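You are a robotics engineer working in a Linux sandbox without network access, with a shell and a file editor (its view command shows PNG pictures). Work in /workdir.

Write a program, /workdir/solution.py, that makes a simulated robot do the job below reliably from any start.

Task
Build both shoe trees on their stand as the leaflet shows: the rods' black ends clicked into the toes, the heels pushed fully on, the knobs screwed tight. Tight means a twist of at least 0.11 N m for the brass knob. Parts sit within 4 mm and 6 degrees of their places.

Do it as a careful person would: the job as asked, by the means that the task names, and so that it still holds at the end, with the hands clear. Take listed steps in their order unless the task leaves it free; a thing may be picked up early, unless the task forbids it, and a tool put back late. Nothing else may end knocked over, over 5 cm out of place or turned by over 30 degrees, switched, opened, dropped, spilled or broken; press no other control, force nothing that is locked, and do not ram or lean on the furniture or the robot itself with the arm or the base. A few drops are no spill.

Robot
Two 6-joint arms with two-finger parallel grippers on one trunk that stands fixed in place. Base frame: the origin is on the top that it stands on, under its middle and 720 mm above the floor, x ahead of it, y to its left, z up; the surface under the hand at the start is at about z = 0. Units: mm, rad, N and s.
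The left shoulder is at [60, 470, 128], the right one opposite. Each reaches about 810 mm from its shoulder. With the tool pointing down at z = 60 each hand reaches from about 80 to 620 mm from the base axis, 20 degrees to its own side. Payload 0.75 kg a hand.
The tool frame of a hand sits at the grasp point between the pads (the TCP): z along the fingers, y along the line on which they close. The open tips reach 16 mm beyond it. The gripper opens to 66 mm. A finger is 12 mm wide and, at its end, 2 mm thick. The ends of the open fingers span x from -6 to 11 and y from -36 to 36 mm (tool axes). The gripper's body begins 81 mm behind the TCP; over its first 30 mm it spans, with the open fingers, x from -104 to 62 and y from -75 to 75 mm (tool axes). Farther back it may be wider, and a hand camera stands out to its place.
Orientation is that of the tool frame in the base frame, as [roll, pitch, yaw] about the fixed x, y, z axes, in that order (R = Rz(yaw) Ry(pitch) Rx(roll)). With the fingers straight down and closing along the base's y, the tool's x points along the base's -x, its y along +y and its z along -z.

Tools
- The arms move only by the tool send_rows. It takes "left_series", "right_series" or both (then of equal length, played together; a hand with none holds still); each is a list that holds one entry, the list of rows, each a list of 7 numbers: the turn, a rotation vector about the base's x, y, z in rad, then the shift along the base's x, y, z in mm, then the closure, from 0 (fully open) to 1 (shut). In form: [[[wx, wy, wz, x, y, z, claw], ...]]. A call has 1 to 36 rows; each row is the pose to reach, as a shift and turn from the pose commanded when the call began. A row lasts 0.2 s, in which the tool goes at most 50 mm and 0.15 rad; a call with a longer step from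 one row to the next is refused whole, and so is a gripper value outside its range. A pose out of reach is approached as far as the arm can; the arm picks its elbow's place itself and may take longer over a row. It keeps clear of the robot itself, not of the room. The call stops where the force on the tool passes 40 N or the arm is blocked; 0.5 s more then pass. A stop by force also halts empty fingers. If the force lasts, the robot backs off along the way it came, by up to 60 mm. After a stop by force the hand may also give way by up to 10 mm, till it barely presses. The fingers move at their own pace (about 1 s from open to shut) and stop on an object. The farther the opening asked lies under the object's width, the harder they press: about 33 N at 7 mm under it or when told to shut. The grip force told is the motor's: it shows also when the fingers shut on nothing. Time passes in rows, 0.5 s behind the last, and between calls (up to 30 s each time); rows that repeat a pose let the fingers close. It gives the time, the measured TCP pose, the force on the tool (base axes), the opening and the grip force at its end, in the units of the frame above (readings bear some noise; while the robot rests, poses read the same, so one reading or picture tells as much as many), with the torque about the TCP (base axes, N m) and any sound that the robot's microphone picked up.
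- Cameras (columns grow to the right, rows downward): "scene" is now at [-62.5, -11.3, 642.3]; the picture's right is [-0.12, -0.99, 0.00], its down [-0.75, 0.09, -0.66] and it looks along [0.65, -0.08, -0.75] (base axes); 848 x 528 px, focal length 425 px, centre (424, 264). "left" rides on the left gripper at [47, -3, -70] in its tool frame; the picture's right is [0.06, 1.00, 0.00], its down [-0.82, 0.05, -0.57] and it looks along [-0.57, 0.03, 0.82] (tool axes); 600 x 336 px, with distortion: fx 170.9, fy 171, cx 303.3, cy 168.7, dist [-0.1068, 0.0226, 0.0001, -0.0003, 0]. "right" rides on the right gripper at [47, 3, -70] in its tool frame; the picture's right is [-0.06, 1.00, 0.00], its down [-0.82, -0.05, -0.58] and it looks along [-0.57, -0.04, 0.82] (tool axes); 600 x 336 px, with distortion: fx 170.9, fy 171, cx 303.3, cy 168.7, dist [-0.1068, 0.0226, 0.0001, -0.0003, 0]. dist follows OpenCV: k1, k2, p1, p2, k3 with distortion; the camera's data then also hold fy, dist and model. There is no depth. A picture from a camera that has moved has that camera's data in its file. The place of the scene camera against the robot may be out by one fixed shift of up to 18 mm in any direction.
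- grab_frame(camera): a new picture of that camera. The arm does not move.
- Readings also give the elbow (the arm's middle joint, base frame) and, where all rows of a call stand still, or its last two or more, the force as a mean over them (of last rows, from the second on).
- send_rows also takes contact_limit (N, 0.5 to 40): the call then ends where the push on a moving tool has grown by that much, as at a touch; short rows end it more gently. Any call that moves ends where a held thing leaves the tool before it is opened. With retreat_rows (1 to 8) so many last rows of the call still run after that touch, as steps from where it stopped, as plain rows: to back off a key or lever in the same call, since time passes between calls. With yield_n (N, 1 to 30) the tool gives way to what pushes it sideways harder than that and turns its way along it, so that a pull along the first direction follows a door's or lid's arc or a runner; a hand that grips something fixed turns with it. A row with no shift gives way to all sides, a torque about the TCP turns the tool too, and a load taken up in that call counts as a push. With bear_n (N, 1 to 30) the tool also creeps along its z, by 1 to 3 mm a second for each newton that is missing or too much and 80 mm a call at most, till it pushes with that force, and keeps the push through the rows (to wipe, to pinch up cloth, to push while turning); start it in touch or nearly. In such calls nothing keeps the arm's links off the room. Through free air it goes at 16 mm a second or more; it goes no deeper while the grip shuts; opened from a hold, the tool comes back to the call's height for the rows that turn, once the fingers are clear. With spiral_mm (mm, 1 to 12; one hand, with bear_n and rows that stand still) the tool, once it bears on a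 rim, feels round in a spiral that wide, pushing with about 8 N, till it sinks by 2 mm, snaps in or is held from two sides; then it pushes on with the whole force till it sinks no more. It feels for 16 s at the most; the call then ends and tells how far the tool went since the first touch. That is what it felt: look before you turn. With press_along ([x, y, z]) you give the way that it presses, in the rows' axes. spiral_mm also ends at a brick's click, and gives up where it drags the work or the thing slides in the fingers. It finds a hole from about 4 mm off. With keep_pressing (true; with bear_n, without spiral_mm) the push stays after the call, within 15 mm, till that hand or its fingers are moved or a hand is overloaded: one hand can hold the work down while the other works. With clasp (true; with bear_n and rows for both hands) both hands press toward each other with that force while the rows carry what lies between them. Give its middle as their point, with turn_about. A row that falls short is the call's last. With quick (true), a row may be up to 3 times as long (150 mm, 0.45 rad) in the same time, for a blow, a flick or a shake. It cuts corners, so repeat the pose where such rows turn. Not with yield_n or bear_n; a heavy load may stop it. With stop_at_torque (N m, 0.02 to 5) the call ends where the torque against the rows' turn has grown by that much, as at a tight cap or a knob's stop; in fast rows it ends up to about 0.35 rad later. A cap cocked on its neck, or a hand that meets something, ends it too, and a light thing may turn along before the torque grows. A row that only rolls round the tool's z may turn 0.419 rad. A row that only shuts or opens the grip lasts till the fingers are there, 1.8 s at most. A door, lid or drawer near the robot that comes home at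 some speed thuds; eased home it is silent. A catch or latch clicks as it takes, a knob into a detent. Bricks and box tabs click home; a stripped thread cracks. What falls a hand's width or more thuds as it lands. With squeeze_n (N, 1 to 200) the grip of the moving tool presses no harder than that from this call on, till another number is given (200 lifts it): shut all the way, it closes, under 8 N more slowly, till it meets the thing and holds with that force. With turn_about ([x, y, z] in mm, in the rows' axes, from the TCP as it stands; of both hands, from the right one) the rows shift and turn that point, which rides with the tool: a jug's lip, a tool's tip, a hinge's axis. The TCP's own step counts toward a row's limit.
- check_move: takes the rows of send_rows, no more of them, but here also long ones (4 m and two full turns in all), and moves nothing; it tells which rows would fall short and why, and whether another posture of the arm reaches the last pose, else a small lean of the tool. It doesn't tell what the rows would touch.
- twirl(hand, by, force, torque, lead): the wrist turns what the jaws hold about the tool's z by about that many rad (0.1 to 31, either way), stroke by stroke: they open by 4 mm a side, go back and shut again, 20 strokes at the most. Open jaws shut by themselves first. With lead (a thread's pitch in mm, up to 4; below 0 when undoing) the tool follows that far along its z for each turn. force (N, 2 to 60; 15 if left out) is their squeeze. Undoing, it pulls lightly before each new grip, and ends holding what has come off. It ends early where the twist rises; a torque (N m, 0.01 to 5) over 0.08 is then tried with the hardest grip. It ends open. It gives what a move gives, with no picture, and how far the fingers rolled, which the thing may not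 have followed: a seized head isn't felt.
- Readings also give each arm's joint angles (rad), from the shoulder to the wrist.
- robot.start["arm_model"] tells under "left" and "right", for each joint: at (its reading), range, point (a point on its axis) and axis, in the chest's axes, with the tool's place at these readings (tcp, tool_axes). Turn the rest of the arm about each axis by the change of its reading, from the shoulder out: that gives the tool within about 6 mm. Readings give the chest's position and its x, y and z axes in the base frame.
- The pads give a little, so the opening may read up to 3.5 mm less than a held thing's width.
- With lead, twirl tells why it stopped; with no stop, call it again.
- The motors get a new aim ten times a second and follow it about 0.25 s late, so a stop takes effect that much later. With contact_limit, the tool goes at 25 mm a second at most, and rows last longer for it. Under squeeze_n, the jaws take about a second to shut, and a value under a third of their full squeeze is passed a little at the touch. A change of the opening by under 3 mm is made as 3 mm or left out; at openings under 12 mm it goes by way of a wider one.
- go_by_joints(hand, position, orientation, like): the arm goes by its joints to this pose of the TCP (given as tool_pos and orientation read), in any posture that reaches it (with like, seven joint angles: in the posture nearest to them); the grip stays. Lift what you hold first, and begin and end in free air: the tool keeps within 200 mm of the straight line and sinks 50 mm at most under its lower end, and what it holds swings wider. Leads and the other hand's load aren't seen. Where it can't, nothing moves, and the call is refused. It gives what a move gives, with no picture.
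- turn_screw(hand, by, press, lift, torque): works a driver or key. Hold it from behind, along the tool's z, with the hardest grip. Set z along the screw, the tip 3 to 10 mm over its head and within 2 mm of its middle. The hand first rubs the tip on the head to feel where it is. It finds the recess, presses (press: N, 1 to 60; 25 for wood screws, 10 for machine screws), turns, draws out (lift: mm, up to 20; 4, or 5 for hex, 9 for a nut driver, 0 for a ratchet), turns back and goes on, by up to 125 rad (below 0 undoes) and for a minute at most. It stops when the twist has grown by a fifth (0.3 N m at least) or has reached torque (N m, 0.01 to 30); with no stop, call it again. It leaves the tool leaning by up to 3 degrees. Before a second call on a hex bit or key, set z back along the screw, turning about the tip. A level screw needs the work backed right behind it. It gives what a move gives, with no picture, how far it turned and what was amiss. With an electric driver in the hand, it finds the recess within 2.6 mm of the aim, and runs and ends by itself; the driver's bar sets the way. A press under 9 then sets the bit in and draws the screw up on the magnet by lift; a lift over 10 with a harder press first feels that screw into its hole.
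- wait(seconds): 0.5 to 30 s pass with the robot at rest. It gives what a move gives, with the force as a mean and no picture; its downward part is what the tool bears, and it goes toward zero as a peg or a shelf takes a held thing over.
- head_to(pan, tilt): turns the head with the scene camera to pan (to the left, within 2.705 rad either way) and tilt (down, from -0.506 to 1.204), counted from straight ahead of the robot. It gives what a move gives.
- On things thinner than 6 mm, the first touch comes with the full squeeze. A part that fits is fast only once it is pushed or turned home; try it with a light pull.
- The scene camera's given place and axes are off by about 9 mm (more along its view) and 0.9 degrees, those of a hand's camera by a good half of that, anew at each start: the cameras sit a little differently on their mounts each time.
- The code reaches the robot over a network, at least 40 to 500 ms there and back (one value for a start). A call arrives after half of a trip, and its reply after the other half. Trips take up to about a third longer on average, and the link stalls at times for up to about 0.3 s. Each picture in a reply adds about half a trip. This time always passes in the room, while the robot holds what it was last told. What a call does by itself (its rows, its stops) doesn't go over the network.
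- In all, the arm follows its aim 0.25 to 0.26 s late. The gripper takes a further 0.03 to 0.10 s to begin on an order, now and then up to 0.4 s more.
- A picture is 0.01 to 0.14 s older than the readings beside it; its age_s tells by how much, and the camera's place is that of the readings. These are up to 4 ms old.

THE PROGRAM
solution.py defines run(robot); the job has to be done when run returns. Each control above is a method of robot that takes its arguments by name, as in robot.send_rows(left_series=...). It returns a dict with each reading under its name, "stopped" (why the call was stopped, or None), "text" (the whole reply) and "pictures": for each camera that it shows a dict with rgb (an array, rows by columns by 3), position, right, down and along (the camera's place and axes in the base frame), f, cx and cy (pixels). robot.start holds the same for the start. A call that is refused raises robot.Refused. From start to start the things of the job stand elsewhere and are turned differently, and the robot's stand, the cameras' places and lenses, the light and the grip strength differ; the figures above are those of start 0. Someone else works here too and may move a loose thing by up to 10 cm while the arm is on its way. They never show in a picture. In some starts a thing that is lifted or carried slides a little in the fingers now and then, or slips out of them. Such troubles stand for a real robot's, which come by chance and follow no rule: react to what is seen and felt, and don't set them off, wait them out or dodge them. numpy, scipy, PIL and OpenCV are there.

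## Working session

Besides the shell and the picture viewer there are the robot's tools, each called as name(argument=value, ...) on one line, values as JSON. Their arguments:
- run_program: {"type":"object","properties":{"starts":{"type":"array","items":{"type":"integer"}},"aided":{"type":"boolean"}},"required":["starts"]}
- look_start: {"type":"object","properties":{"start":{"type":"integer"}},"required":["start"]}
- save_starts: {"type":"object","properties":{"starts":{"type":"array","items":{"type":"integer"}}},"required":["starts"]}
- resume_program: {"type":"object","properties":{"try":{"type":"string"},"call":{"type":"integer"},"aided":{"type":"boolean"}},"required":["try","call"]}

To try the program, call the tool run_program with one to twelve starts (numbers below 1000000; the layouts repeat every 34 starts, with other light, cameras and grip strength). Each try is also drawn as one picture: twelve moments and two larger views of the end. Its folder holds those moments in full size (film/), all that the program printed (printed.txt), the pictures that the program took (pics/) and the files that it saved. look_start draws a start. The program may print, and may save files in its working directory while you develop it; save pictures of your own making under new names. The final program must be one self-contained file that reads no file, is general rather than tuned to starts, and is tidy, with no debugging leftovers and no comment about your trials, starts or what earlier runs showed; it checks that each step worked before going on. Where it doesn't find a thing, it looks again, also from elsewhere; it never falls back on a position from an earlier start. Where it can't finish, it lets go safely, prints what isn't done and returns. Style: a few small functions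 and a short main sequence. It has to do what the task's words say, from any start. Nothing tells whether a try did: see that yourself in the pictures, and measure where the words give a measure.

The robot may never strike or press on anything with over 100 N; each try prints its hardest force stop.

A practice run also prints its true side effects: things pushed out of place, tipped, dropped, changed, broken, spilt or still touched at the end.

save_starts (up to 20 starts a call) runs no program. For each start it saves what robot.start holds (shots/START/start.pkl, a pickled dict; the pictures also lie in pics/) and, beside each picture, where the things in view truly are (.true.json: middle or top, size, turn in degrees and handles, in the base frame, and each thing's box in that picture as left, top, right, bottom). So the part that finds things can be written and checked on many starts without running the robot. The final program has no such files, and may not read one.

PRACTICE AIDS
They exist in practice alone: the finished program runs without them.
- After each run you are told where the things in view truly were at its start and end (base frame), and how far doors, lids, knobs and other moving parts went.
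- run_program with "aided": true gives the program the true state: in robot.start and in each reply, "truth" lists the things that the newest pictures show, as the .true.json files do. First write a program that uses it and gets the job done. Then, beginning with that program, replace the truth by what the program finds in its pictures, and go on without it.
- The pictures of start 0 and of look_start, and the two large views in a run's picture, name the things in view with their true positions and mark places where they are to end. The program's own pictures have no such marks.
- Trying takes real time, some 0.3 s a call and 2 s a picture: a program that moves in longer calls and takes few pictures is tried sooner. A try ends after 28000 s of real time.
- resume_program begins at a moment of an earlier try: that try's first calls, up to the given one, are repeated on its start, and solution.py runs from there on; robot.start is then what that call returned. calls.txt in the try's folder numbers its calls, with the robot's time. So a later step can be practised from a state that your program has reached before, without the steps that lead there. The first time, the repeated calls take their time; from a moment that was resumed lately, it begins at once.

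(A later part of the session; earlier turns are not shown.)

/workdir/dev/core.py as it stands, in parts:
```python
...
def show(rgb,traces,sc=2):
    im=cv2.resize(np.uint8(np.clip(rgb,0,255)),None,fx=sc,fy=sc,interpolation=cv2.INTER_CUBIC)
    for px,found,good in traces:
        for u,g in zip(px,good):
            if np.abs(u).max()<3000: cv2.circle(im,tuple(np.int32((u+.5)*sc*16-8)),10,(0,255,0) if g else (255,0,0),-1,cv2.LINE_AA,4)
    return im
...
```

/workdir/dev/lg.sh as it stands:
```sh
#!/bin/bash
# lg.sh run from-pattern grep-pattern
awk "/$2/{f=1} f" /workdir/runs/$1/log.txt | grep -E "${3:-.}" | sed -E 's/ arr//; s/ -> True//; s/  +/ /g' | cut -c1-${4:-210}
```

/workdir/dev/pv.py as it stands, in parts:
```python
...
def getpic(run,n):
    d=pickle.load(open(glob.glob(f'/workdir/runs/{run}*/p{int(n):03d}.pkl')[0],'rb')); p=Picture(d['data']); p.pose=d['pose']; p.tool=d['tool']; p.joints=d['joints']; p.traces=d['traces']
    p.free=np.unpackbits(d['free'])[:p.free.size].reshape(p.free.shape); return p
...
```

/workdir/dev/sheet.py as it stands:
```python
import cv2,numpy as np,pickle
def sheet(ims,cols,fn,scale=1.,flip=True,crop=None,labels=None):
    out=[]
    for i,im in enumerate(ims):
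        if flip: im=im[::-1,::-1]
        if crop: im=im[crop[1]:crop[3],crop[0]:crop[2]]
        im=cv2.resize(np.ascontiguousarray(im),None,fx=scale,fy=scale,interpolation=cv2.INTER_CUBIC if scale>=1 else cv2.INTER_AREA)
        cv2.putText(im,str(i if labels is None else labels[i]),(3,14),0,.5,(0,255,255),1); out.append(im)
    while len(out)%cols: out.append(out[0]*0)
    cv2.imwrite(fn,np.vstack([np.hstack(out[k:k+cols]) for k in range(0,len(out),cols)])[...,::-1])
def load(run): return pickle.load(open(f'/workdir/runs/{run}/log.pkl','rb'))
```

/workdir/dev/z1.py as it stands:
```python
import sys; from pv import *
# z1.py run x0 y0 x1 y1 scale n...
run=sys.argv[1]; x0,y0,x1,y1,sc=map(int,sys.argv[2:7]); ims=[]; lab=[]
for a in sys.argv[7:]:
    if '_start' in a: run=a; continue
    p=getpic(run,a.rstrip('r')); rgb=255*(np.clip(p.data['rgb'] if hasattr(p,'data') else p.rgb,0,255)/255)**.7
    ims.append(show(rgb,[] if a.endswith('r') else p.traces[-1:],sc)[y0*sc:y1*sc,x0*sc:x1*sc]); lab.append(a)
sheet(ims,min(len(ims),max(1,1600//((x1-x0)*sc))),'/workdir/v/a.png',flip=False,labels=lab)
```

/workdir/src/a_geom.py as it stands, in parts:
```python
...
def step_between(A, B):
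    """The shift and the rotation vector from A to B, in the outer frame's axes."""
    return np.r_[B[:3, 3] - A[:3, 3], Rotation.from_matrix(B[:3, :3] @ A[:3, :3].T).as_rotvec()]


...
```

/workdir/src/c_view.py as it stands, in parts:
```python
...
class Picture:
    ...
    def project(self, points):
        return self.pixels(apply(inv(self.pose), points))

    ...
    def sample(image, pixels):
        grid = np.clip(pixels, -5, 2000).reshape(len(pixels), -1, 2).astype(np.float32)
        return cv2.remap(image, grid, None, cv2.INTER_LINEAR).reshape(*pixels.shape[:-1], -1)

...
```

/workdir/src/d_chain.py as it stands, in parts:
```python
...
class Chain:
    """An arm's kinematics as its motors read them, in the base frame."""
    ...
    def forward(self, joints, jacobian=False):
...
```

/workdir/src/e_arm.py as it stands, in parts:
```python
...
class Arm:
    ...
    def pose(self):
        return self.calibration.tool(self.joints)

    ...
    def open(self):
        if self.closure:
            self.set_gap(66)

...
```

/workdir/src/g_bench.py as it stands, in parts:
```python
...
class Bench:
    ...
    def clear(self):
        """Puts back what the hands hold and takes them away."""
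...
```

View /workdir/v/a.png

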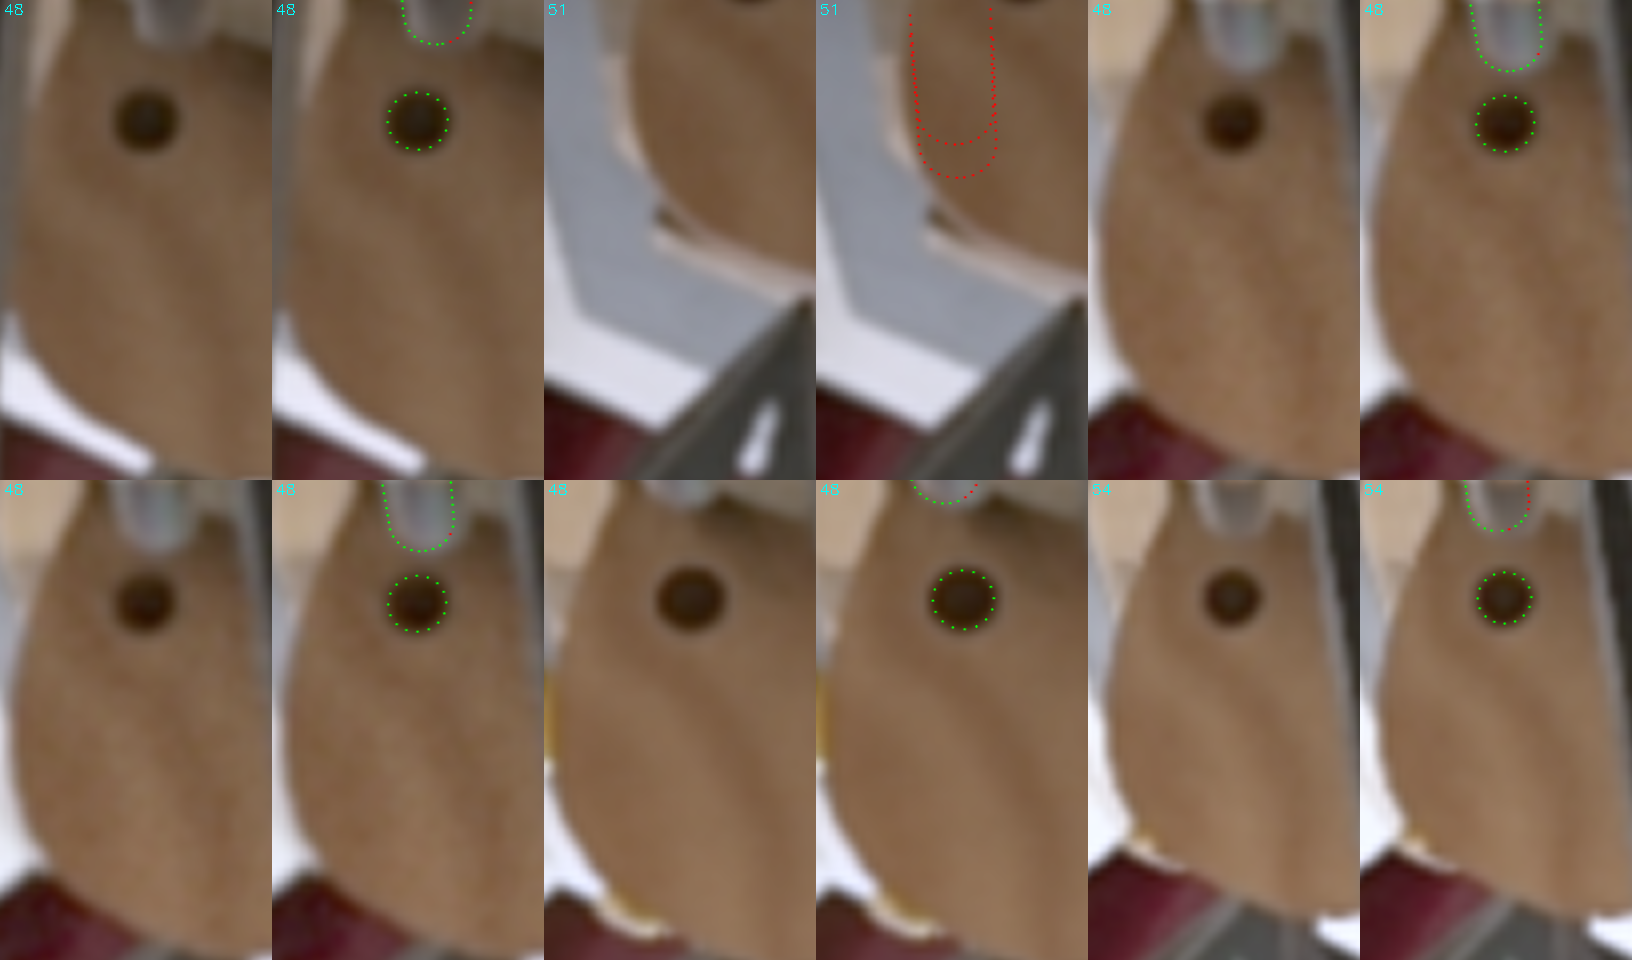

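```bash
cd /workdir/dev; cat > t29.py <<'E'
import sys; from pv import *
ims=[];lab=[]
for a in sys.argv[1:]:
    if '_start' in a: run=a; continue
    p=getpic(run,a); rgb=255*(np.clip(p.rgb,0,255)/255)**.6
    tr=max(p.traces,key=lambda t:t[2].sum()); c=np.int32([305,195]); sc=5
    ims.append(show(rgb,[],sc)[(c[1]-50)*sc:(c[1]+40)*sc,(c[0]-20)*sc:(c[0]+20)*sc]); lab.append(a)
sheet(ims,8,'/workdir/v/b.png',flip=False,labels=lab)
E
python t29.py 020_start2 47 50 020_start11 47 020_start1 47 020_start3 47 020_start5 53 020_start16 47 020_start27 56; python pv.py 020_start2 41 020_start3 41; python - <<'E'
import cv2,numpy as np
a=cv2.imread('/workdir/v/a.png');b=cv2.imread('/workdir/v/b.png');w=max(a.shape[1],b.shape[1])
cv2.imwrite('/workdir/v/a.png',np.vstack([np.pad(x,((0,0),(0,w-x.shape[1]),(0,0))) for x in (b,a)]))
E
```

```text
(no output)
```

View /workdir/v/a.png

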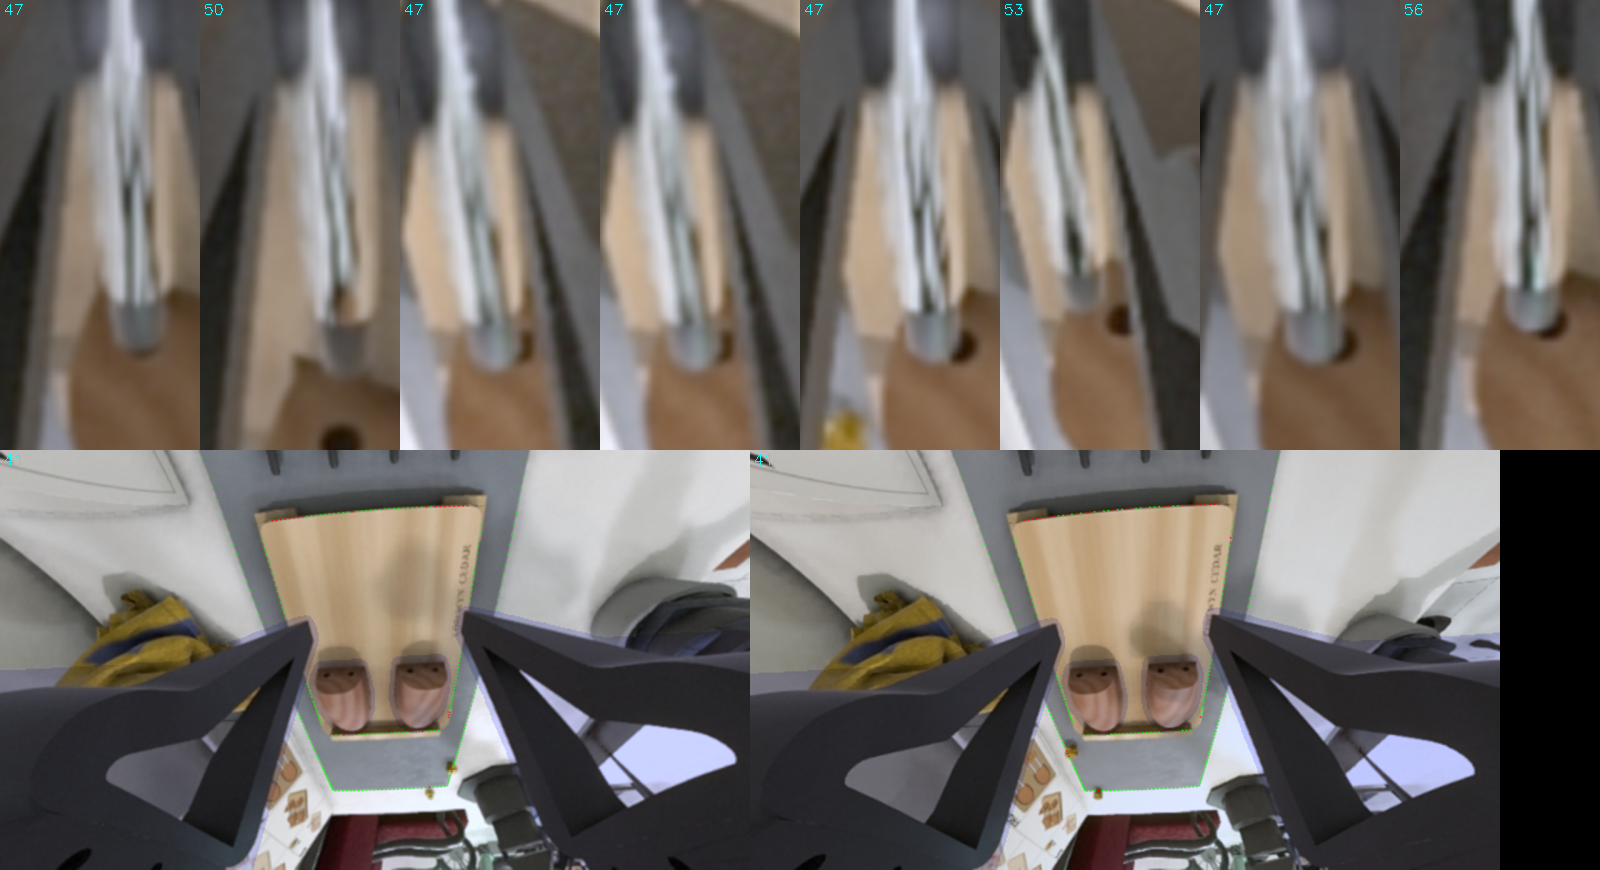

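```bash
cd /workdir/dev; python - <<'E'
from pv import *
for r in ('020_start2','020_start3'):
    p=getpic(r,41); print(p.pose[:3,3])
    for x in (-50,0,50):
        ys=np.arange(-160,-143,1.); px=p.project(np.c_[np.full(len(ys),x),ys,np.full(len(ys),32.6)])
        print(x,np.int32(p.sample(p.rgb,px[None])[0].T[[0,2]]).tolist())
E
python z1.py 020_start2 190 20 400 75 7 41r 020_start3 41r
```

```text
[  -7.64 -142.96  249.84]
-50 [[45, 42, 40, 39, 37, 35, 32, 30, 35, 67, 130, 179, 188, 189, 190, 190, 189], [47, 44, 41, 39, 37, 35, 32, 26, 23, 41, 92, 130, 130, 126, 127, 128, 127]]
0 [[46, 44, 43, 41, 39, 37, 35, 33, 34, 55, 119, 175, 187, 188, 188, 187, 187], [46, 44, 43, 42, 40, 37, 34, 31, 25, 32, 83, 129, 131, 128, 128, 127, 127]]
50 [[46, 44, 43, 40, 38, 35, 32, 30, 33, 59, 118, 171, 189, 190, 190, 190, 190], [49, 47, 45, 42, 38, 36, 32, 28, 23, 37, 85, 127, 135, 132, 131, 131, 131]]
[  -6.43 -142.46  250.42]
-50 [[43, 42, 41, 39, 36, 33, 31, 29, 32, 66, 145, 184, 188, 189, 189, 189, 188], [43, 41, 40, 38, 35, 32, 29, 24, 16, 36, 106, 131, 127, 125, 126, 127, 126]]
0 [[44, 42, 40, 39, 38, 35, 33, 31, 31, 58, 143, 185, 189, 188, 188, 188, 187], [43, 42, 39, 38, 37, 34, 32, 27, 18, 28, 102, 132, 128, 125, 125, 125, 125]]
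50 [[43, 41, 39, 38, 35, 32, 31, 30, 32, 61, 132, 180, 190, 190, 190, 188, 188], [43, 41, 39, 37, 34, 31, 29, 25, 19, 35, 94, 131, 132, 129, 128, 126, 126]]
```

View /workdir/v/a.png

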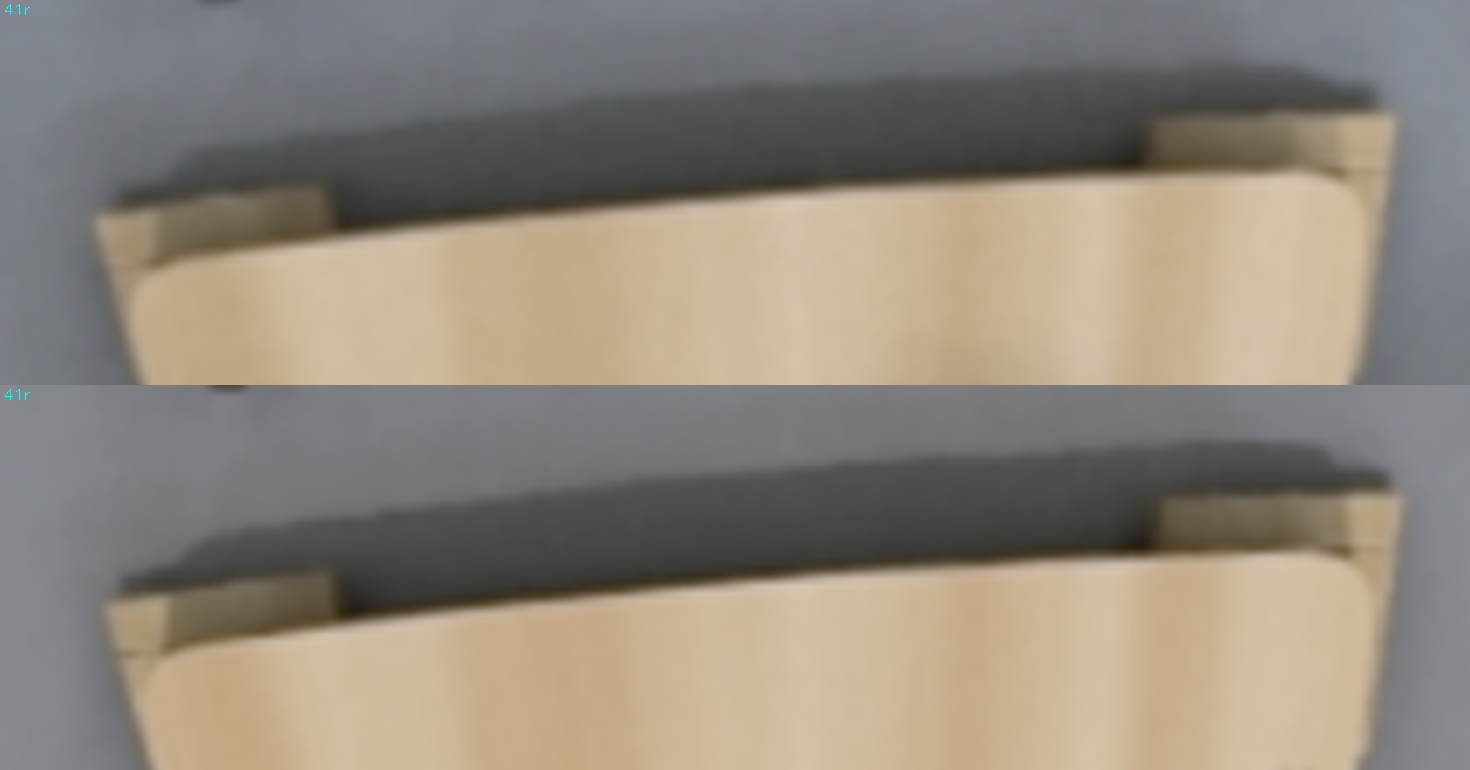

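```bash
cd /workdir; for s in 1 2 3 5 11 16 27 28; do python - $s <<'E'
import sys,re,numpy as np
tot=np.zeros(3); out=[]; n=0
c,s=np.cos(np.radians(25)),np.sin(np.radians(25))
for l in open(f'runs/020_start{sys.argv[1]}/log.txt'):
    if '> take right Rod' in l: tot=np.zeros(3); n=0; first=None
    m=re.search(r' tip Fit\(([\d.]+).*\) \[(.*?)\]$',l)
    if m and float(m[1])>.5: tot+=np.array(m[2].split(),float)
    m=re.search(r'TIP \[(.*?)\] \[(.*?)\]',l)
    if m:
        a,t=np.array(m[1].split(),float),np.array(m[2].split(),float)
        if t[1]<2.5: n+=1
        if t[1]>8 and first is None:
            first=1; a=np.array([c*a[0]+s*a[2],0,-s*a[0]+c*a[2]])*0+a
            out.append('miss%d corr %.1f vis(%.1f %.1f) kin %.1f'%(n,tot[0],(t+a)[0],(t+a)[2],(t+a-tot)[0]))
print(sys.argv[1],' | '.join(out))
E
done
```

```text
Traceback (most recent call last):
  File "<stdin>", line 12, in <module>
NameError: name 'first' is not defined. Did you mean: 'list'?
Traceback (most recent call last):
  File "<stdin>", line 12, in <module>
NameError: name 'first' is not defined. Did you mean: 'list'?
Traceback (most recent call last):
  File "<stdin>", line 12, in <module>
NameError: name 'first' is not defined. Did you mean: 'list'?
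Traceback (most recent call last):
  File "<stdin>", line 12, in <module>
NameError: name 'first' is not defined. Did you mean: 'list'?
Traceback (most recent call last):
  File "<stdin>", line 12, in <module>
NameError: name 'first' is not defined. Did you mean: 'list'?
Traceback (most recent call last):
  File "<stdin>", line 12, in <module>
NameError: name 'first' is not defined. Did you mean: 'list'?
Traceback (most recent call last):
  File "<stdin>", line 12, in <module>
NameError: name 'first' is not defined. Did you mean: 'list'?
Traceback (most recent call last):
  File "<stdin>", line 12, in <module>
NameError: name 'first' is not defined. Did you mean: 'list'?
```

```bash
cd /workdir; cat > dev/t30.py <<'E'
import sys,re,numpy as np,glob
for f in sorted(glob.glob(f'/workdir/runs/{sys.argv[1]}*/log.txt')):
  out=[]
  for l in open(f):
    if re.search(r'> take +right Rod',l): tot=np.zeros(3); n=0; first=None
    m=re.search(r' tip Fit\(([\d.]+).*\) \[(.*?)\]$',l)
    if m and float(m[1])>.5: tot+=np.array(m[2].split(),float)
    m=re.search(r'TIP \[(.*?)\] \[(.*?)\]',l)
    if m:
        a,t=np.array(m[1].split(),float),np.array(m[2].split(),float)
        if t[1]<2.5: n+=1
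        if t[1]>8 and first is None:
            first=1
            out.append('miss%d corr %.1f vis(%.1f %.1f) kin %.1f'%(n,tot[0],(t+a)[0],(t+a)[2],(t+a-tot)[0]))
  print(f.split('/')[-2],' | '.join(out))
E
python dev/t30.py 020
```

```text
020_start1 miss0 corr 0.2 vis(-1.1 -1.2) kin -1.3 | miss0 corr -0.2 vis(-1.0 -1.0) kin -0.8 | miss0 corr 0.5 vis(-0.3 -1.4) kin -0.8 | miss0 corr -0.1 vis(-1.4 -1.3) kin -1.3
020_start11 miss4 corr 0.2 vis(1.8 -1.6) kin 1.6 | miss4 corr -0.6 vis(1.5 -0.5) kin 2.1 | miss3 corr -0.6 vis(1.2 -2.4) kin 1.8 | miss0 corr 0.0 vis(0.8 -1.6) kin 0.8
020_start16 miss3 corr 0.4 vis(0.6 -2.2) kin 0.2 | miss0 corr 0.4 vis(0.3 -1.1) kin -0.1 | miss1 corr -0.8 vis(-0.1 -1.7) kin 0.7 | miss0 corr -1.1 vis(-1.0 -1.7) kin 0.1
020_start2 miss4 corr 1.0 vis(1.5 -1.5) kin 0.5 | miss0 corr 0.5 vis(0.7 -0.7) kin 0.2 | miss4 corr -1.2 vis(0.7 -1.8) kin 1.9 | miss1 corr -1.3 vis(-0.3 -1.9) kin 1.0
020_start27 miss2 corr 0.5 vis(0.5 0.3) kin -0.0 | miss2 corr -1.1 vis(0.7 0.3) kin 1.8 | miss1 corr 0.5 vis(1.8 -1.0) kin 1.3 | miss1 corr -0.8 vis(0.5 -0.4) kin 1.3
020_start28 miss1 corr -0.7 vis(1.0 -1.6) kin 1.7 | miss1 corr -0.7 vis(0.8 -0.7) kin 1.5
020_start3 miss0 corr 0.9 vis(-0.4 -0.3) kin -1.3 | miss0 corr 1.1 vis(-1.0 -1.5) kin -2.1
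020_start5 miss1 corr 1.3 vis(0.5 -0.8) kin -0.8 | miss0 corr 1.6 vis(0.3 -0.4) kin -1.3 | miss0 corr 0.0 vis(0.2 -1.0) kin 0.2 | miss0 corr -0.3 vis(-0.5 -0.7) kin -0.2
```

```bash
cd /workdir; dev/lg.sh 020_start5 "> start_knob" "KNOB|PULL|STROKE|TREE|TRUED|SEAT|stud|anchor|MISHAP|TRUTH|set_gap right 0" 330 | sed -E 's/^([0-9]+) [0-9]+s /\1 /; s/ z\([^)]*\)//g; s/stand \[.*//; s/> \[[^]]*\]\)/>)/g' | head -42
```

```text
590 anchor <-0.8 0.0 0.1 | h0.0> -> None
607 TRUTH knob true [-153. 310. 11.] mine-true [-0.8 0.3 0. ] yaw -88.00 tilt 0 
643 TRUTH knob true [-162. -29. 11.] mine-true [-1.4 -0.8 0. ] yaw -75.00 tilt 0 
656 set_gap right 0 -> gap 21.60 N 29.20
660 stud Fit(0.85 n23 <52.9 -82.8 32.5 | h0.5>)
660 TRUTH heel true [ 52. -82. 58.] mine-true [ 0.9 -0.8 0.5] yaw -89.00 tilt 0 
663 KNOB [0 0] <0.6 0.3 50.7 | h-148.9> [8.00 11.10 13.40] 21.60
664 TRUTH knob true [ 55. -83. 95.] mine-true [-1.4 0.4 -0.8] yaw 136.00 tilt 0 
666 KNOB rolled <-1.6 -0.9 50.5 | h-108.2> [-14.80 -18.30 1.10] [0.26 -0.20 0.09] 21.60
670 PULL [ 1.5 -5.2 4.6] Fit(0.80 n45 <52.8 -81.2 31.5 | h0.8>) Fit(0.30 n14 <53.3 -85.6 36.8 | h0.6>)
670 TRUTH heel true [ 53. -82. 58.] mine-true [-0.4 0.8 0.4] yaw -89.00 tilt 0 
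674 stud Fit(0.90 n19 <54.1 -81.8 32.4 | h0.6>)
674 TRUTH heel true [ 53. -82. 58.] mine-true [1.1 0.2 0.4] yaw -89.00 tilt 0 
677 KNOB [0 0] <0.0 0.0 50.3 | h-148.9> [11.90 15.80 14.50] 21.60
678 TRUTH knob true [ 56. -83. 95.] mine-true [-1.9 1.2 -1.2] yaw 137.00 tilt 3 
680 KNOB rolled <-1.7 -0.8 50.7 | h-108.5> [-15.00 -18.70 0.20] [0.18 -0.20 0.09] 21.60
684 PULL [ 0.6 -6.2 4.6] Fit(0.82 n47 <53.1 -81.0 31.5 | h1.1>) Fit(0.34 n16 <53.1 -86.8 36.9 | h0.7>)
684 TRUTH heel true [ 53. -82. 58.] mine-true [-0. 0.9 0.4] yaw -89.00 tilt 0 
688 stud Fit(0.89 n17 <54.3 -81.6 32.4 | h0.9>)
688 TRUTH heel true [ 53. -82. 58.] mine-true [1.2 0.5 0.4] yaw -89.00 tilt 0 
691 KNOB [1.50 1] <2.1 0.6 50.2 | h-149.5> [12.00 14.10 14.40] 21.60
692 TRUTH knob true [ 58. -82. 95.] mine-true [-1.7 1.1 -1.4] yaw 137.00 tilt 3 
694 KNOB rolled <-0.1 -0.4 50.6 | h-108.6> [-13.10 -16.60 -0.80] [-0.01 -0.09 0.02] 21.60
698 PULL [ 0.7 -6.2 5.7] Fit(0.77 n44 <53.2 -81.0 31.5 | h0.9>) Fit(0.37 n17 <53.0 -87.1 38.0 | h0.6>)
698 TRUTH heel true [ 53. -82. 58.] mine-true [0.1 0.9 0.3] yaw -89.00 tilt 0 
702 stud Fit(0.74 n20 <54.2 -80.7 32.3 | h0.6>)
702 TRUTH heel true [ 53. -82. 58.] mine-true [1.1 1.3 0.3] yaw -89.00 tilt 0 
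705 KNOB [-1.50 1] <-1.8 -0.2 49.8 | h-148.6> [1.30 0.50 4.90] 21.60
706 TRUTH knob true [ 54. -82. 95.] mine-true [-1.8 1.2 -1.8] yaw 137.00 tilt 2 
708 KNOB rolled <-3.7 -0.4 47.6 | h-107.9> [-17.20 -21.30 -3.70] [0.21 -0.13 0.06] 21.60
712 PULL [ 0.5 -4.2 3.4] Fit(0.47 n23 <51.9 -81.4 33.0 | h0.3>) Fit(0.81 n38 <53.5 -86.2 35.4 | h0.5>)
712 TRUTH heel true [ 53. -86. 62.] mine-true [-0.9 4.9 -3.7] yaw -89.00 tilt 2 
722 anchor <0.2 0.5 -0.0 | h0.1> -> None
725 TREE <49.7 13.9 26.6 | h1.4> <50.9 -83.9 32.3 | h-0.7> 0.85 -1.22
725 TRUTH heel true [ 52. -84. 58.] mine-true [-1.1 0.1 0.3] yaw -90.00 tilt 0 
732 set_gap right 0 -> gap 19.80 N 29.10
734 STROKE 320.03 [-2.1 -2.4 2.3] [-7.00 -8.00 -1.40] [-0.2, 0.16, 0.05] 20.40
735 TRUTH knob true [ 49. -85. 95.] mine-true [-1. -0.5 -5.1] yaw -135.00 tilt 1 
749 set_gap right 0 -> gap 20.40 N 29.00
751 STROKE 320.12 [-0.8 0.8 3.8] [-3.20 -2.70 0.70] [-0.2, 0.24, 0.04] 19.80
752 TRUTH knob true [ 50. -85. 97.] mine-true [-0.7 2.8 -5.6] yaw -63.00 tilt 3 
764 set_gap right 0 -> gap 20.80 N 29.30
```

```bash
cd /workdir; dev/lg.sh 020_start5 "^764 " "STROKE|MISHAP|TRUTH|set_gap right 0|settle" 330 | sed -E 's/^([0-9]+) [0-9]+s /\1 /; s/ z\([^)]*\)//g; s/stand \[.*//; s/> \[[^]]*\]\)/>)/g' | head -8; cat > dev/t31.py <<'E'
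import sys,re,numpy as np,glob
for f in sorted(glob.glob(f'/workdir/runs/{sys.argv[1]}*/log.txt')):
  out=f.split('/')[-2]
  for l in open(f):
    if '> start_knob' in l: out+='\n  '
    m=re.search(r'KNOB (rolled|\[.*?\]) <(\S+) (\S+) (\S+) .*?> \[(.*?)\]',l)
    if m: out+='%s(%s %s %s F%.0f) '%('r' if m[1]=='rolled' else 'K',m[2],m[3],m[4],float(m[5].split()[1]))
    m=re.search(r'PULL.*? n(\d+).*? n(\d+)',l)
    if m: out+='P%s/%s '%(m[1],m[2])
    m=re.search(r'STROKE (\S+) \[(.*?)\] \[(.*?)\] \[(.*?)\] (\S+)',l)
    if m: out+='\n      S%.0f (%s) Fy%.0f Mz%s g%s'%(float(m[1]),' '.join(m[2].split()),float(m[3].split()[1]),m[4].split(',')[2],m[5][:4]) if len(sys.argv)>2 else 'S%.0f '%float(m[1])
    m=re.search(r'TREE .*> (\S+) (\S+)$',l)
    if m: out+='T(%.1f %.1f) '%(float(m[1]),float(m[2]))
    m=re.search(r'SEAT Fit\((\S+).* (\S+)$',l)
    if m: out+='seat %s %s '%(m[1],m[2])
    if 'MISHAP' in l and '\n' in out: out+='MISHAP '
  print(out)
E
python dev/t31.py 020; python dev/t31.py 020_start11 1 | grep '  S'
```

```text
764 set_gap right 0 -> gap 20.80 N 29.30
766 STROKE 320.13 [-0.2 1.5 7.7] [-9.10 -10.70 -1.00] [-0.31, 0.31, 0.03] 19.80
767 TRUTH knob true [ 49. -90. 98.] mine-true [ 0.9 8.6 -2.7] yaw -17.00 tilt 2 
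775 settle right <50.0 -83.0 96.6 | h-148.8> 0.80 err [ 0.5 0.4 -0.4 0.3 -0.4 0.4] F [ 8.2 10.9 3.6] gap 39.80
777 set_gap right 0 -> gap 0.00 N 22.20
778 MISHAP the knob is not on its stud
787 MISHAP the heel is not seen on the stand
793 MISHAP the heel is not seen on the stand
020_start1
  K(-0.5 1.0 51.5 F4) r(2.8 -2.3 51.4 F-2) P43/29 K(0.5 -0.6 49.3 F6) r(0.2 -1.1 48.1 F-12) P30/40 T(3.8 -2.4) T(0.1 -2.8) S320 S320 S320 S320 S320 S254 S7 T(1.9 -1.8) T(0.4 -2.5) seat 0.70 -1.80 
  K(0.4 0.3 51.3 F7) r(-0.2 -1.2 49.6 F2) P20/38 T(3.5 -2.4) T(0.9 -1.5) S319 S319 S319 S319 S319 S319 S49 S6 T(1.2 -0.1) T(0.1 -2.5) seat 0.72 -2.08 T(0.6 -2.3) T(0.5 -2.3) 
020_start11
  K(-0.3 -0.6 49.7 F2) r(-1.0 -0.7 49.0 F-12) P16/37 T(2.6 0.3) T(0.8 -2.5) S320 S320 S320 S320 S320 S262 S8 T(3.4 0.4) T(0.0 -2.5) seat 0.71 -1.94 
  K(-0.5 -0.7 51.5 F-3) r(0.1 -0.6 50.3 F7) P13/41 T(3.3 -0.7) T(2.2 -3.2) T(3.1 -1.5) T(1.1 -2.4) S319 S319 S319 S319 S319 S273 S5 T(4.3 1.5) T(1.4 0.9) seat 0.66 -0.93 T(0.2 -2.5) T(1.2 1.2) 
020_start16
  K(0.9 -0.8 49.3 F1) r(1.3 -0.9 48.1 F-5) P24/36 T(3.4 -3.4) T(0.2 -3.6) S319 S320 S319 S319 S320 S255 S5 T(2.8 1.1) T(0.8 -3.6) seat 0.78 -0.36 
  K(-0.6 -1.8 49.7 F-3) r(-0.3 -1.3 49.0 F3) P12/37 T(0.9 -2.5) S319 S319 S319 S319 S319 S281 S7 T(4.3 -0.2) T(3.0 -1.3) T(1.3 -2.1) seat 0.60 0.37 T(0.3 -3.2) T(1.2 -2.3) 
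020_start2
  K(-0.4 -0.3 49.9 F2) r(-0.4 -1.1 48.7 F4) P17/36 T(0.5 -1.0) S320 S319 S320 S319 S319 S256 S7 T(4.7 -1.8) T(1.3 0.1) seat 0.69 -2.10 
  K(-1.1 -1.0 49.7 F-0) r(-1.2 -1.1 48.5 F2) P17/43 T(0.3 0.4) S320 S319 S320 S319 S319 S264 S3 T(4.6 -1.8) T(2.9 -1.0) T(1.6 -0.5) seat 0.86 -0.10 T(1.4 -1.5) T(1.7 -1.3) 
020_start27
  K(-0.2 0.0 50.8 F5) r(-1.4 0.0 48.2 F-0) P19/39 T(0.8 0.9) S320 S320 S320 S320 S319 S277 S7 T(4.5 -0.2) T(1.6 -2.2) seat 0.74 0.61 
  K(-0.4 -2.1 50.6 F1) r(-1.2 -0.3 48.4 F4) P22/36 T(1.5 0.7) S319 S319 S319 S319 S319 S319 S165 S9 T(5.1 2.2) T(0.5 0.5) seat 0.78 0.91 T(1.8 -2.2) T(0.5 0.8) 
020_start28
020_start3
020_start5
  K(0.6 0.3 50.7 F11) r(-1.6 -0.9 50.5 F-18) P45/14 K(0.0 0.0 50.3 F16) r(-1.7 -0.8 50.7 F-19) P47/16 K(2.1 0.6 50.2 F14) r(-0.1 -0.4 50.6 F-17) P44/17 K(-1.8 -0.2 49.8 F0) r(-3.7 -0.4 47.6 F-21) P23/38 T(0.8 -1.2) S320 S320 S320 MISHAP MISHAP MISHAP MISHAP MISHAP MISHAP MISHAP 
      S320 (-1.4 -0.4 2.9) Fy-6 Mz 0.06 g20.5
      S320 (-1.6 -1.3 4.5) Fy-10 Mz 0.06 g20.2
      S320 (-1. 0.9 5.3) Fy-4 Mz 0.04 g21.4
      S320 (-1.1 0.3 4.3) Fy-1 Mz 0.06 g21.8
      S320 (-0.6 0.7 4.9) Fy-12 Mz 0.03 g21.4
      S262 (-2. 1.2 3.8) Fy0 Mz -0.02 g21.8
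      S8 (-0.7 -0.5 0.4) Fy-2 Mz -0.05 g21.4T(3.4 0.4) T(0.0 -2.5) seat 0.71 -1.94 
      S319 (0.6 0.9 1.4) Fy7 Mz 0.04 g20.5
      S319 (-0.6 0.5 -0.8) Fy8 Mz 0.15 g20.2
      S319 (-0.7 2.8 1.2) Fy9 Mz 0.05 g21.8
      S319 (-0.4 1.1 0.3) Fy4 Mz 0.07 g21.8
      S319 (-1. 1.2 -0.1) Fy9 Mz 0.09 g21.8
      S273 (-1.4 0.8 3.3) Fy-5 Mz -0.07 g21.4
      S5 (-0.8 -0.1 -0.6) Fy-1 Mz -0.07 g21.4T(4.3 1.5) T(1.4 0.9) seat 0.66 -0.93 T(0.2 -2.5) T(1.2 1.2) 
```

```bash
cd /workdir/dev; cat > t32.py <<'E'
from core import *
np.set_printoptions(precision=0,suppress=True,linewidth=200)
run,lo,hi=sys.argv[1],int(sys.argv[2]),int(sys.argv[3])
for s in pickle.load(open(f'/workdir/runs/{run}/sends.pkl','rb')):
    if s['arm']=='right' and lo<=s['call']<=hi: print(s['call'],'n',s['n'],'q6 %.0f'%(s['q'][5]*57.3),'daim',1000*(s['aim']-s['a0'])[:5],'dq',1000*(s['q']-s['q0'])[:5],'aim-q',1000*(s['aim']-s['q']),'sag',1000*s['sag'][:5],'F',np.array(s['F']),'g%.0f'%s['gap'])
E
python t32.py 020_start5 728 768; grep -n "start_knob" ../runs/020_start11/log.txt
```

```text
728 n 7 q6 -161 daim [  8.  -1.  76.  -2. -78.] dq [  3.  -1.  62.  -1. -62.] aim-q [  4. -59.  51. -11. -53.  -0.] sag [  1. -17.  11.  -6.  -7.] F [16. 20.  3.] g46
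729 n 5 q6 -161 daim [  0.   1.  33.  -1. -37.] dq [  0.  -1.  34.   1. -38.] aim-q [  5. -56.  50. -13. -52.   2.] sag [  1. -20.  25.  -7. -20.] F [16. 19.  3.] g46
730 n 2 q6 -161 daim [ 0. 20.  5. -2. -5.] dq [  1.  -2.  14.  -3. -16.] aim-q [  4. -34.  41. -11. -41.   0.] sag [  1. -20.  30.  -9. -25.] F [ 9. 11.  4.] g46
731 n 5 q6 -161 daim [-3. -2. -5.  3.  2.] dq [ 1.  1.  1. -1.  2.] aim-q [  1. -37.  35.  -8. -41.  -2.] sag [  1. -20.  27.  -9. -22.] F [7. 9. 3.] g46
732 n 2 q6 -161 daim [0. 0. 0. 0. 0.] dq [-0. -1.  6. -0. -5.] aim-q [  1. -36.  29.  -8. -37.  -2.] sag [  1. -20.  27.  -9. -22.] F [11. 14.  4.] g20
734 n 65 q6 159 daim [0. 0. 0. 0. 0.] dq [  6. -14.   8. -16.   5.] aim-q [ -5. -23.  22.   8. -42.  -2.] sag [  1. -20.  27.  -9. -22.] F [-7. -8. -1.] g20
736 n 2 q6 159 daim [0. 0. 0. 0. 0.] dq [ 1. -0.  1.  0. -1.] aim-q [ -6. -23.  21.  10. -41.  -3.] sag [  1. -20.  27.  -9. -22.] F [-2. -5. -1.] g40
738 n 41 q6 -161 daim [0. 0. 0. 0. 0.] dq [-8. -2. -7. 18. -1.] aim-q [  3. -21.  28.  -8. -40.  -7.] sag [  1. -20.  27.  -9. -22.] F [-5. -7.  0.] g40
739 n 4 q6 -161 daim [  3.  23. -12.   3.  11.] dq [ 2. 12.  0.  3.  1.] aim-q [  3. -11.  16.  -8. -30.   3.] sag [  1. -20.  27.  -9. -22.] F [-10. -13.  -1.] g40
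740 n 2 q6 -161 daim [ -6. -22.   1.  -7. -16.] dq [-2.  1. -4. -3. -6.] aim-q [ -1. -33.  21. -11. -40.   1.] sag [  1. -16.  20. -10. -19.] F [-2. -2. -1.] g40
741 n 2 q6 -161 daim [ 7.  1. -1.  7. 11.] dq [ 4.  1.  1.  3. -1.] aim-q [  2. -34.  20.  -7. -28.  -3.] sag [  2. -16.  20.  -9. -18.] F [10. 12.  1.] g40
742 n 2 q6 -161 daim [-7.  1. -3. -2.  4.] dq [-3. -1. -1.  0.  9.] aim-q [ -2. -32.  18. -10. -33.   3.] sag [  0. -16.  18. -10. -16.] F [-11. -13.  -7.] g40
743 n 2 q6 -161 daim [  7.  -1.   0.  -4. -13.] dq [ 0. -1. -1. -4. -5.] aim-q [  4. -32.  18. -10. -41.   2.] sag [  1. -16.  17. -10. -18.] F [ -7. -11.  -4.] g40
744 n 2 q6 -160 daim [ 0. -1.  7.  8. -1.] dq [ 2.  0. -1.  3. -6.] aim-q [  3. -33.  27.  -5. -36.  -2.] sag [  1. -16.  17.  -8. -18.] F [3. 3. 1.] g40
745 n 2 q6 -160 daim [-7.  0.  7. -3. 12.] dq [-1. -2.  9.  0.  3.] aim-q [ -3. -30.  25.  -8. -27.  -3.] sag [  0. -16.  17.  -8. -16.] F [ 9. 12.  3.] g40
746 n 2 q6 -160 daim [  3.  -2. -15.   0. -13.] dq [  0.   3. -11.  -1.   3.] aim-q [  0. -35.  21.  -7. -43.  -5.] sag [  0. -16.  11.  -8. -15.] F [ -9. -12.  -4.] g40
747 n 2 q6 -161 daim [ 0.  3. 13. -1.  7.] dq [-0. -0. 12. -1. -6.] aim-q [  0. -32.  22.  -7. -30.  -5.] sag [  0. -16.  16.  -8. -18.] F [ 4.  4. -1.] g40
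748 n 5 q6 -161 daim [-0. -0. -3. -1. -6.] dq [-0. -0. -7.  2. -2.] aim-q [  1. -32.  26. -10. -34.  -0.] sag [  0. -16.  10.  -8. -18.] F [ 8. 10.  3.] g40
749 n 2 q6 -161 daim [0. 0. 0. 0. 0.] dq [-0. -1.  2. -3. -0.] aim-q [  1. -31.  24.  -7. -34.  -0.] sag [  0. -16.  10.  -8. -18.] F [ 0.  0. -0.] g20
751 n 65 q6 159 daim [0. 0. 0. 0. 0.] dq [  7.  -2. -11.  -9.  15.] aim-q [ -6. -29.  35.   2. -48.  -2.] sag [  0. -16.  10.  -8. -18.] F [-3. -3.  1.] g20
753 n 2 q6 160 daim [0. 0. 0. 0. 0.] dq [-0.  0.  0.  0. -1.] aim-q [ -4. -30.  35.   5. -47.  -4.] sag [  0. -16.  10.  -8. -18.] F [-0. -1.  0.] g40
755 n 41 q6 -160 daim [0. 0. 0. 0. 0.] dq [ -5. -10.  10.  10.  -8.] aim-q [  1. -20.  25.  -6. -39.  -9.] sag [  0. -16.  10.  -8. -18.] F [-4. -6.  1.] g40
756 n 4 q6 -161 daim [  3.  25. -24.   5.  18.] dq [  2.  24. -23.   5.  15.] aim-q [  3. -19.  24.  -6. -37.  -2.] sag [  0. -16.  10.  -8. -18.] F [-16. -21.  -5.] g40
757 n 2 q6 -161 daim [ -7. -20.   2.  -3.   9.] dq [-1. -0. -2. -2.  8.] aim-q [ -3. -38.  27.  -6. -36.   1.] sag [ -0. -22.  16.  -9. -21.] F [-0.  2. -3.] g40
758 n 2 q6 -161 daim [  6.  -0.   7.  -2. -10.] dq [-1.  0. -1.  1.  1.] aim-q [  5. -39.  35. -10. -46.   3.] sag [  0. -22.  16.  -9. -22.] F [ 1.  2. -1.] g40
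759 n 2 q6 -160 daim [ 1.  0.  2.  1. -1.] dq [ 2.  0. -0. -0. -1.] aim-q [  4. -39.  38.  -8. -47.  -1.] sag [  1. -22.  18.  -9. -23.] F [10. 13.  4.] g40
760 n 2 q6 -160 daim [-3.  0.  1. -0.  5.] dq [ 0. -3. 13.  0. -9.] aim-q [  1. -36.  26.  -9. -33.  -0.] sag [  1. -22.  20.  -9. -24.] F [12. 16.  3.] g40
761 n 2 q6 -160 daim [  0.  -3. -15.   0.  -1.] dq [ -0.   2. -12.  -0.   7.] aim-q [  1. -40.  23.  -9. -41.   0.] sag [  1. -22.  15.  -9. -24.] F [-10. -12.  -6.] g40
762 n 2 q6 -160 daim [-0.  1. 15. -0. -3.] dq [-0. -0.  7. -0. -6.] aim-q [  2. -38.  32.  -9. -38.   0.] sag [  1. -22.  18.  -9. -26.] F [13. 16.  4.] g40
763 n 5 q6 -160 daim [-0. -0. -6. -0. -6.] dq [ 0. -2.  3. -0. -7.] aim-q [  1. -36.  23.  -8. -37.  -0.] sag [  1. -22.  17.  -9. -26.] F [ 3.  4. -1.] g40
764 n 2 q6 -161 daim [0. 0. 0. 0. 0.] dq [-1.  2. -3.  2.  3.] aim-q [  2. -38.  26. -10. -40.   1.] sag [  1. -22.  17.  -9. -26.] F [ 4.  7. -0.] g21
766 n 65 q6 160 daim [0. 0. 0. 0. 0.] dq [  7. -15.   0. -13.   3.] aim-q [ -6. -23.  25.   3. -43.  -1.] sag [  1. -22.  17.  -9. -26.] F [ -9. -11.  -1.] g20
768 n 2 q6 160 daim [0. 0. 0. 0. 0.] dq [ 2. -1.  2.  0. -2.] aim-q [ -6. -23.  25.   7. -42.  -7.] sag [  1. -22.  17.  -9. -26.] F [-4. -7. -1.] g40
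742:566 1150s > start_knob  50
846:656 1363s start_knob -> None
981:791 1667s > start_knob  -50
1156:934 1985s start_knob -> None
```

```bash
cd /workdir/dev; cat > t33.py <<'E'
from core import *
np.set_printoptions(precision=0,suppress=True,linewidth=200)
run,name=sys.argv[1:3]; st=pickle.load(open(f'/workdir/shots/{run[9:]}/start.pkl','rb')); ch=Chain(st['arm_model'][name],st['chest position'])
rows=[]
for s in pickle.load(open(f'/workdir/runs/{run}/sends.pkl','rb')):
    if 'stopped' in s['text']: rows.append(None)
    elif s['arm']==name and s['n']>10 and norm((s['aim']-s['a0'])[:5])>.1:
        T,C=ch.forward(s['q']),ch.forward(s['aim']); e=step_between(T,C)
        rows.append(np.r_[s['call'],s['q'][5]*57.3,e[:3],1000*e[3:],1000*T[:3,:3].T@e[3:]])
blk=[]
def out():
    if blk: b=np.array(blk); print('calls %d-%d q6 %.0f..%.0f'%(b[0,0],b[-1,0],b[:,1].min(),b[:,1].max()),'pos',b[:,2:5].mean(0),'rot base',b[:,5:8].mean(0),b[:,5:8].std(0),'tool',b[:,8:].mean(0),b[:,8:].std(0)); blk.clear()
for r in rows:
    if r is None: out(); print('STOP')
    else:
        blk.append(r)
        if len(blk)==14: out()
out()
E
python t33.py 020_start5 right; python t33.py 020_start11 right
```

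```text
calls 6-49 q6 -106..95 pos [ 2.  3. -2.] rot base [ 20. -19.   0.] [15.  7.  7.] tool [ 12. -18.   1.] [19. 15.  7.]
STOP
calls 149-311 q6 -74..36 pos [1. 1. 6.] rot base [  7. -16.  -1.] [7. 8. 5.] tool [ 7. -7. -1.] [15.  9.  7.]
calls 316-437 q6 -76..46 pos [0. 1. 4.] rot base [  8. -12.   1.] [8. 9. 4.] tool [ 5. -7. -3.] [14.  8.  6.]
calls 448-583 q6 -101..139 pos [ 1. -0.  4.] rot base [  5. -11.   0.] [9. 9. 6.] tool [ 7.  1. -2.] [12. 11.  7.]
calls 589-788 q6 -161..140 pos [ 1. -0.  5.] rot base [ 15. -12.   4.] [15. 15.  6.] tool [-3. 16. -3.] [14. 20.  6.]
calls 790-818 q6 -36..2 pos [-0. -2. -1.] rot base [-1.  1.  2.] [6. 4. 8.] tool [-2.  3. -2.] [5. 4. 8.]
calls 6-132 q6 -106..95 pos [ 1.  1. -0.] rot base [ 14. -18.  -1.] [11. 10.  7.] tool [13. -9.  0.] [17. 15.  5.]
calls 138-302 q6 -76..39 pos [-0.  2. -2.] rot base [ 11. -20.   4.] [ 5. 11.  6.] tool [ 10. -15.  -6.] [16.  8.  7.]
calls 311-460 q6 -77..31 pos [-1.  3. -3.] rot base [ 12. -15.  10.] [6. 9. 6.] tool [  4. -16. -11.] [11.  8.  7.]
calls 471-618 q6 -143..145 pos [-2.  3. -3.] rot base [ 12. -14.  13.] [10.  8.  6.] tool [  4. -10. -15.] [11. 14.  6.]
calls 623-684 q6 -160..76 pos [-1.  3. -1.] rot base [ 17. -14.  12.] [ 8. 17.  4.] tool [ -3.  13. -11.] [11. 23.  5.]
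STOP
STOP
calls 765-998 q6 -160..77 pos [-1. -1.  4.] rot base [ 37. -14.  -2.] [15. 11.  7.] tool [ -7. -28.   3.] [12. 31.  6.]
STOP
STOP
calls 1071-1108 q6 -38..3 pos [-1. -3. -0.] rot base [ 36. -16. -12.] [ 4. 15.  2.] tool [ -5. -41.  12.] [5. 9. 3.]
```

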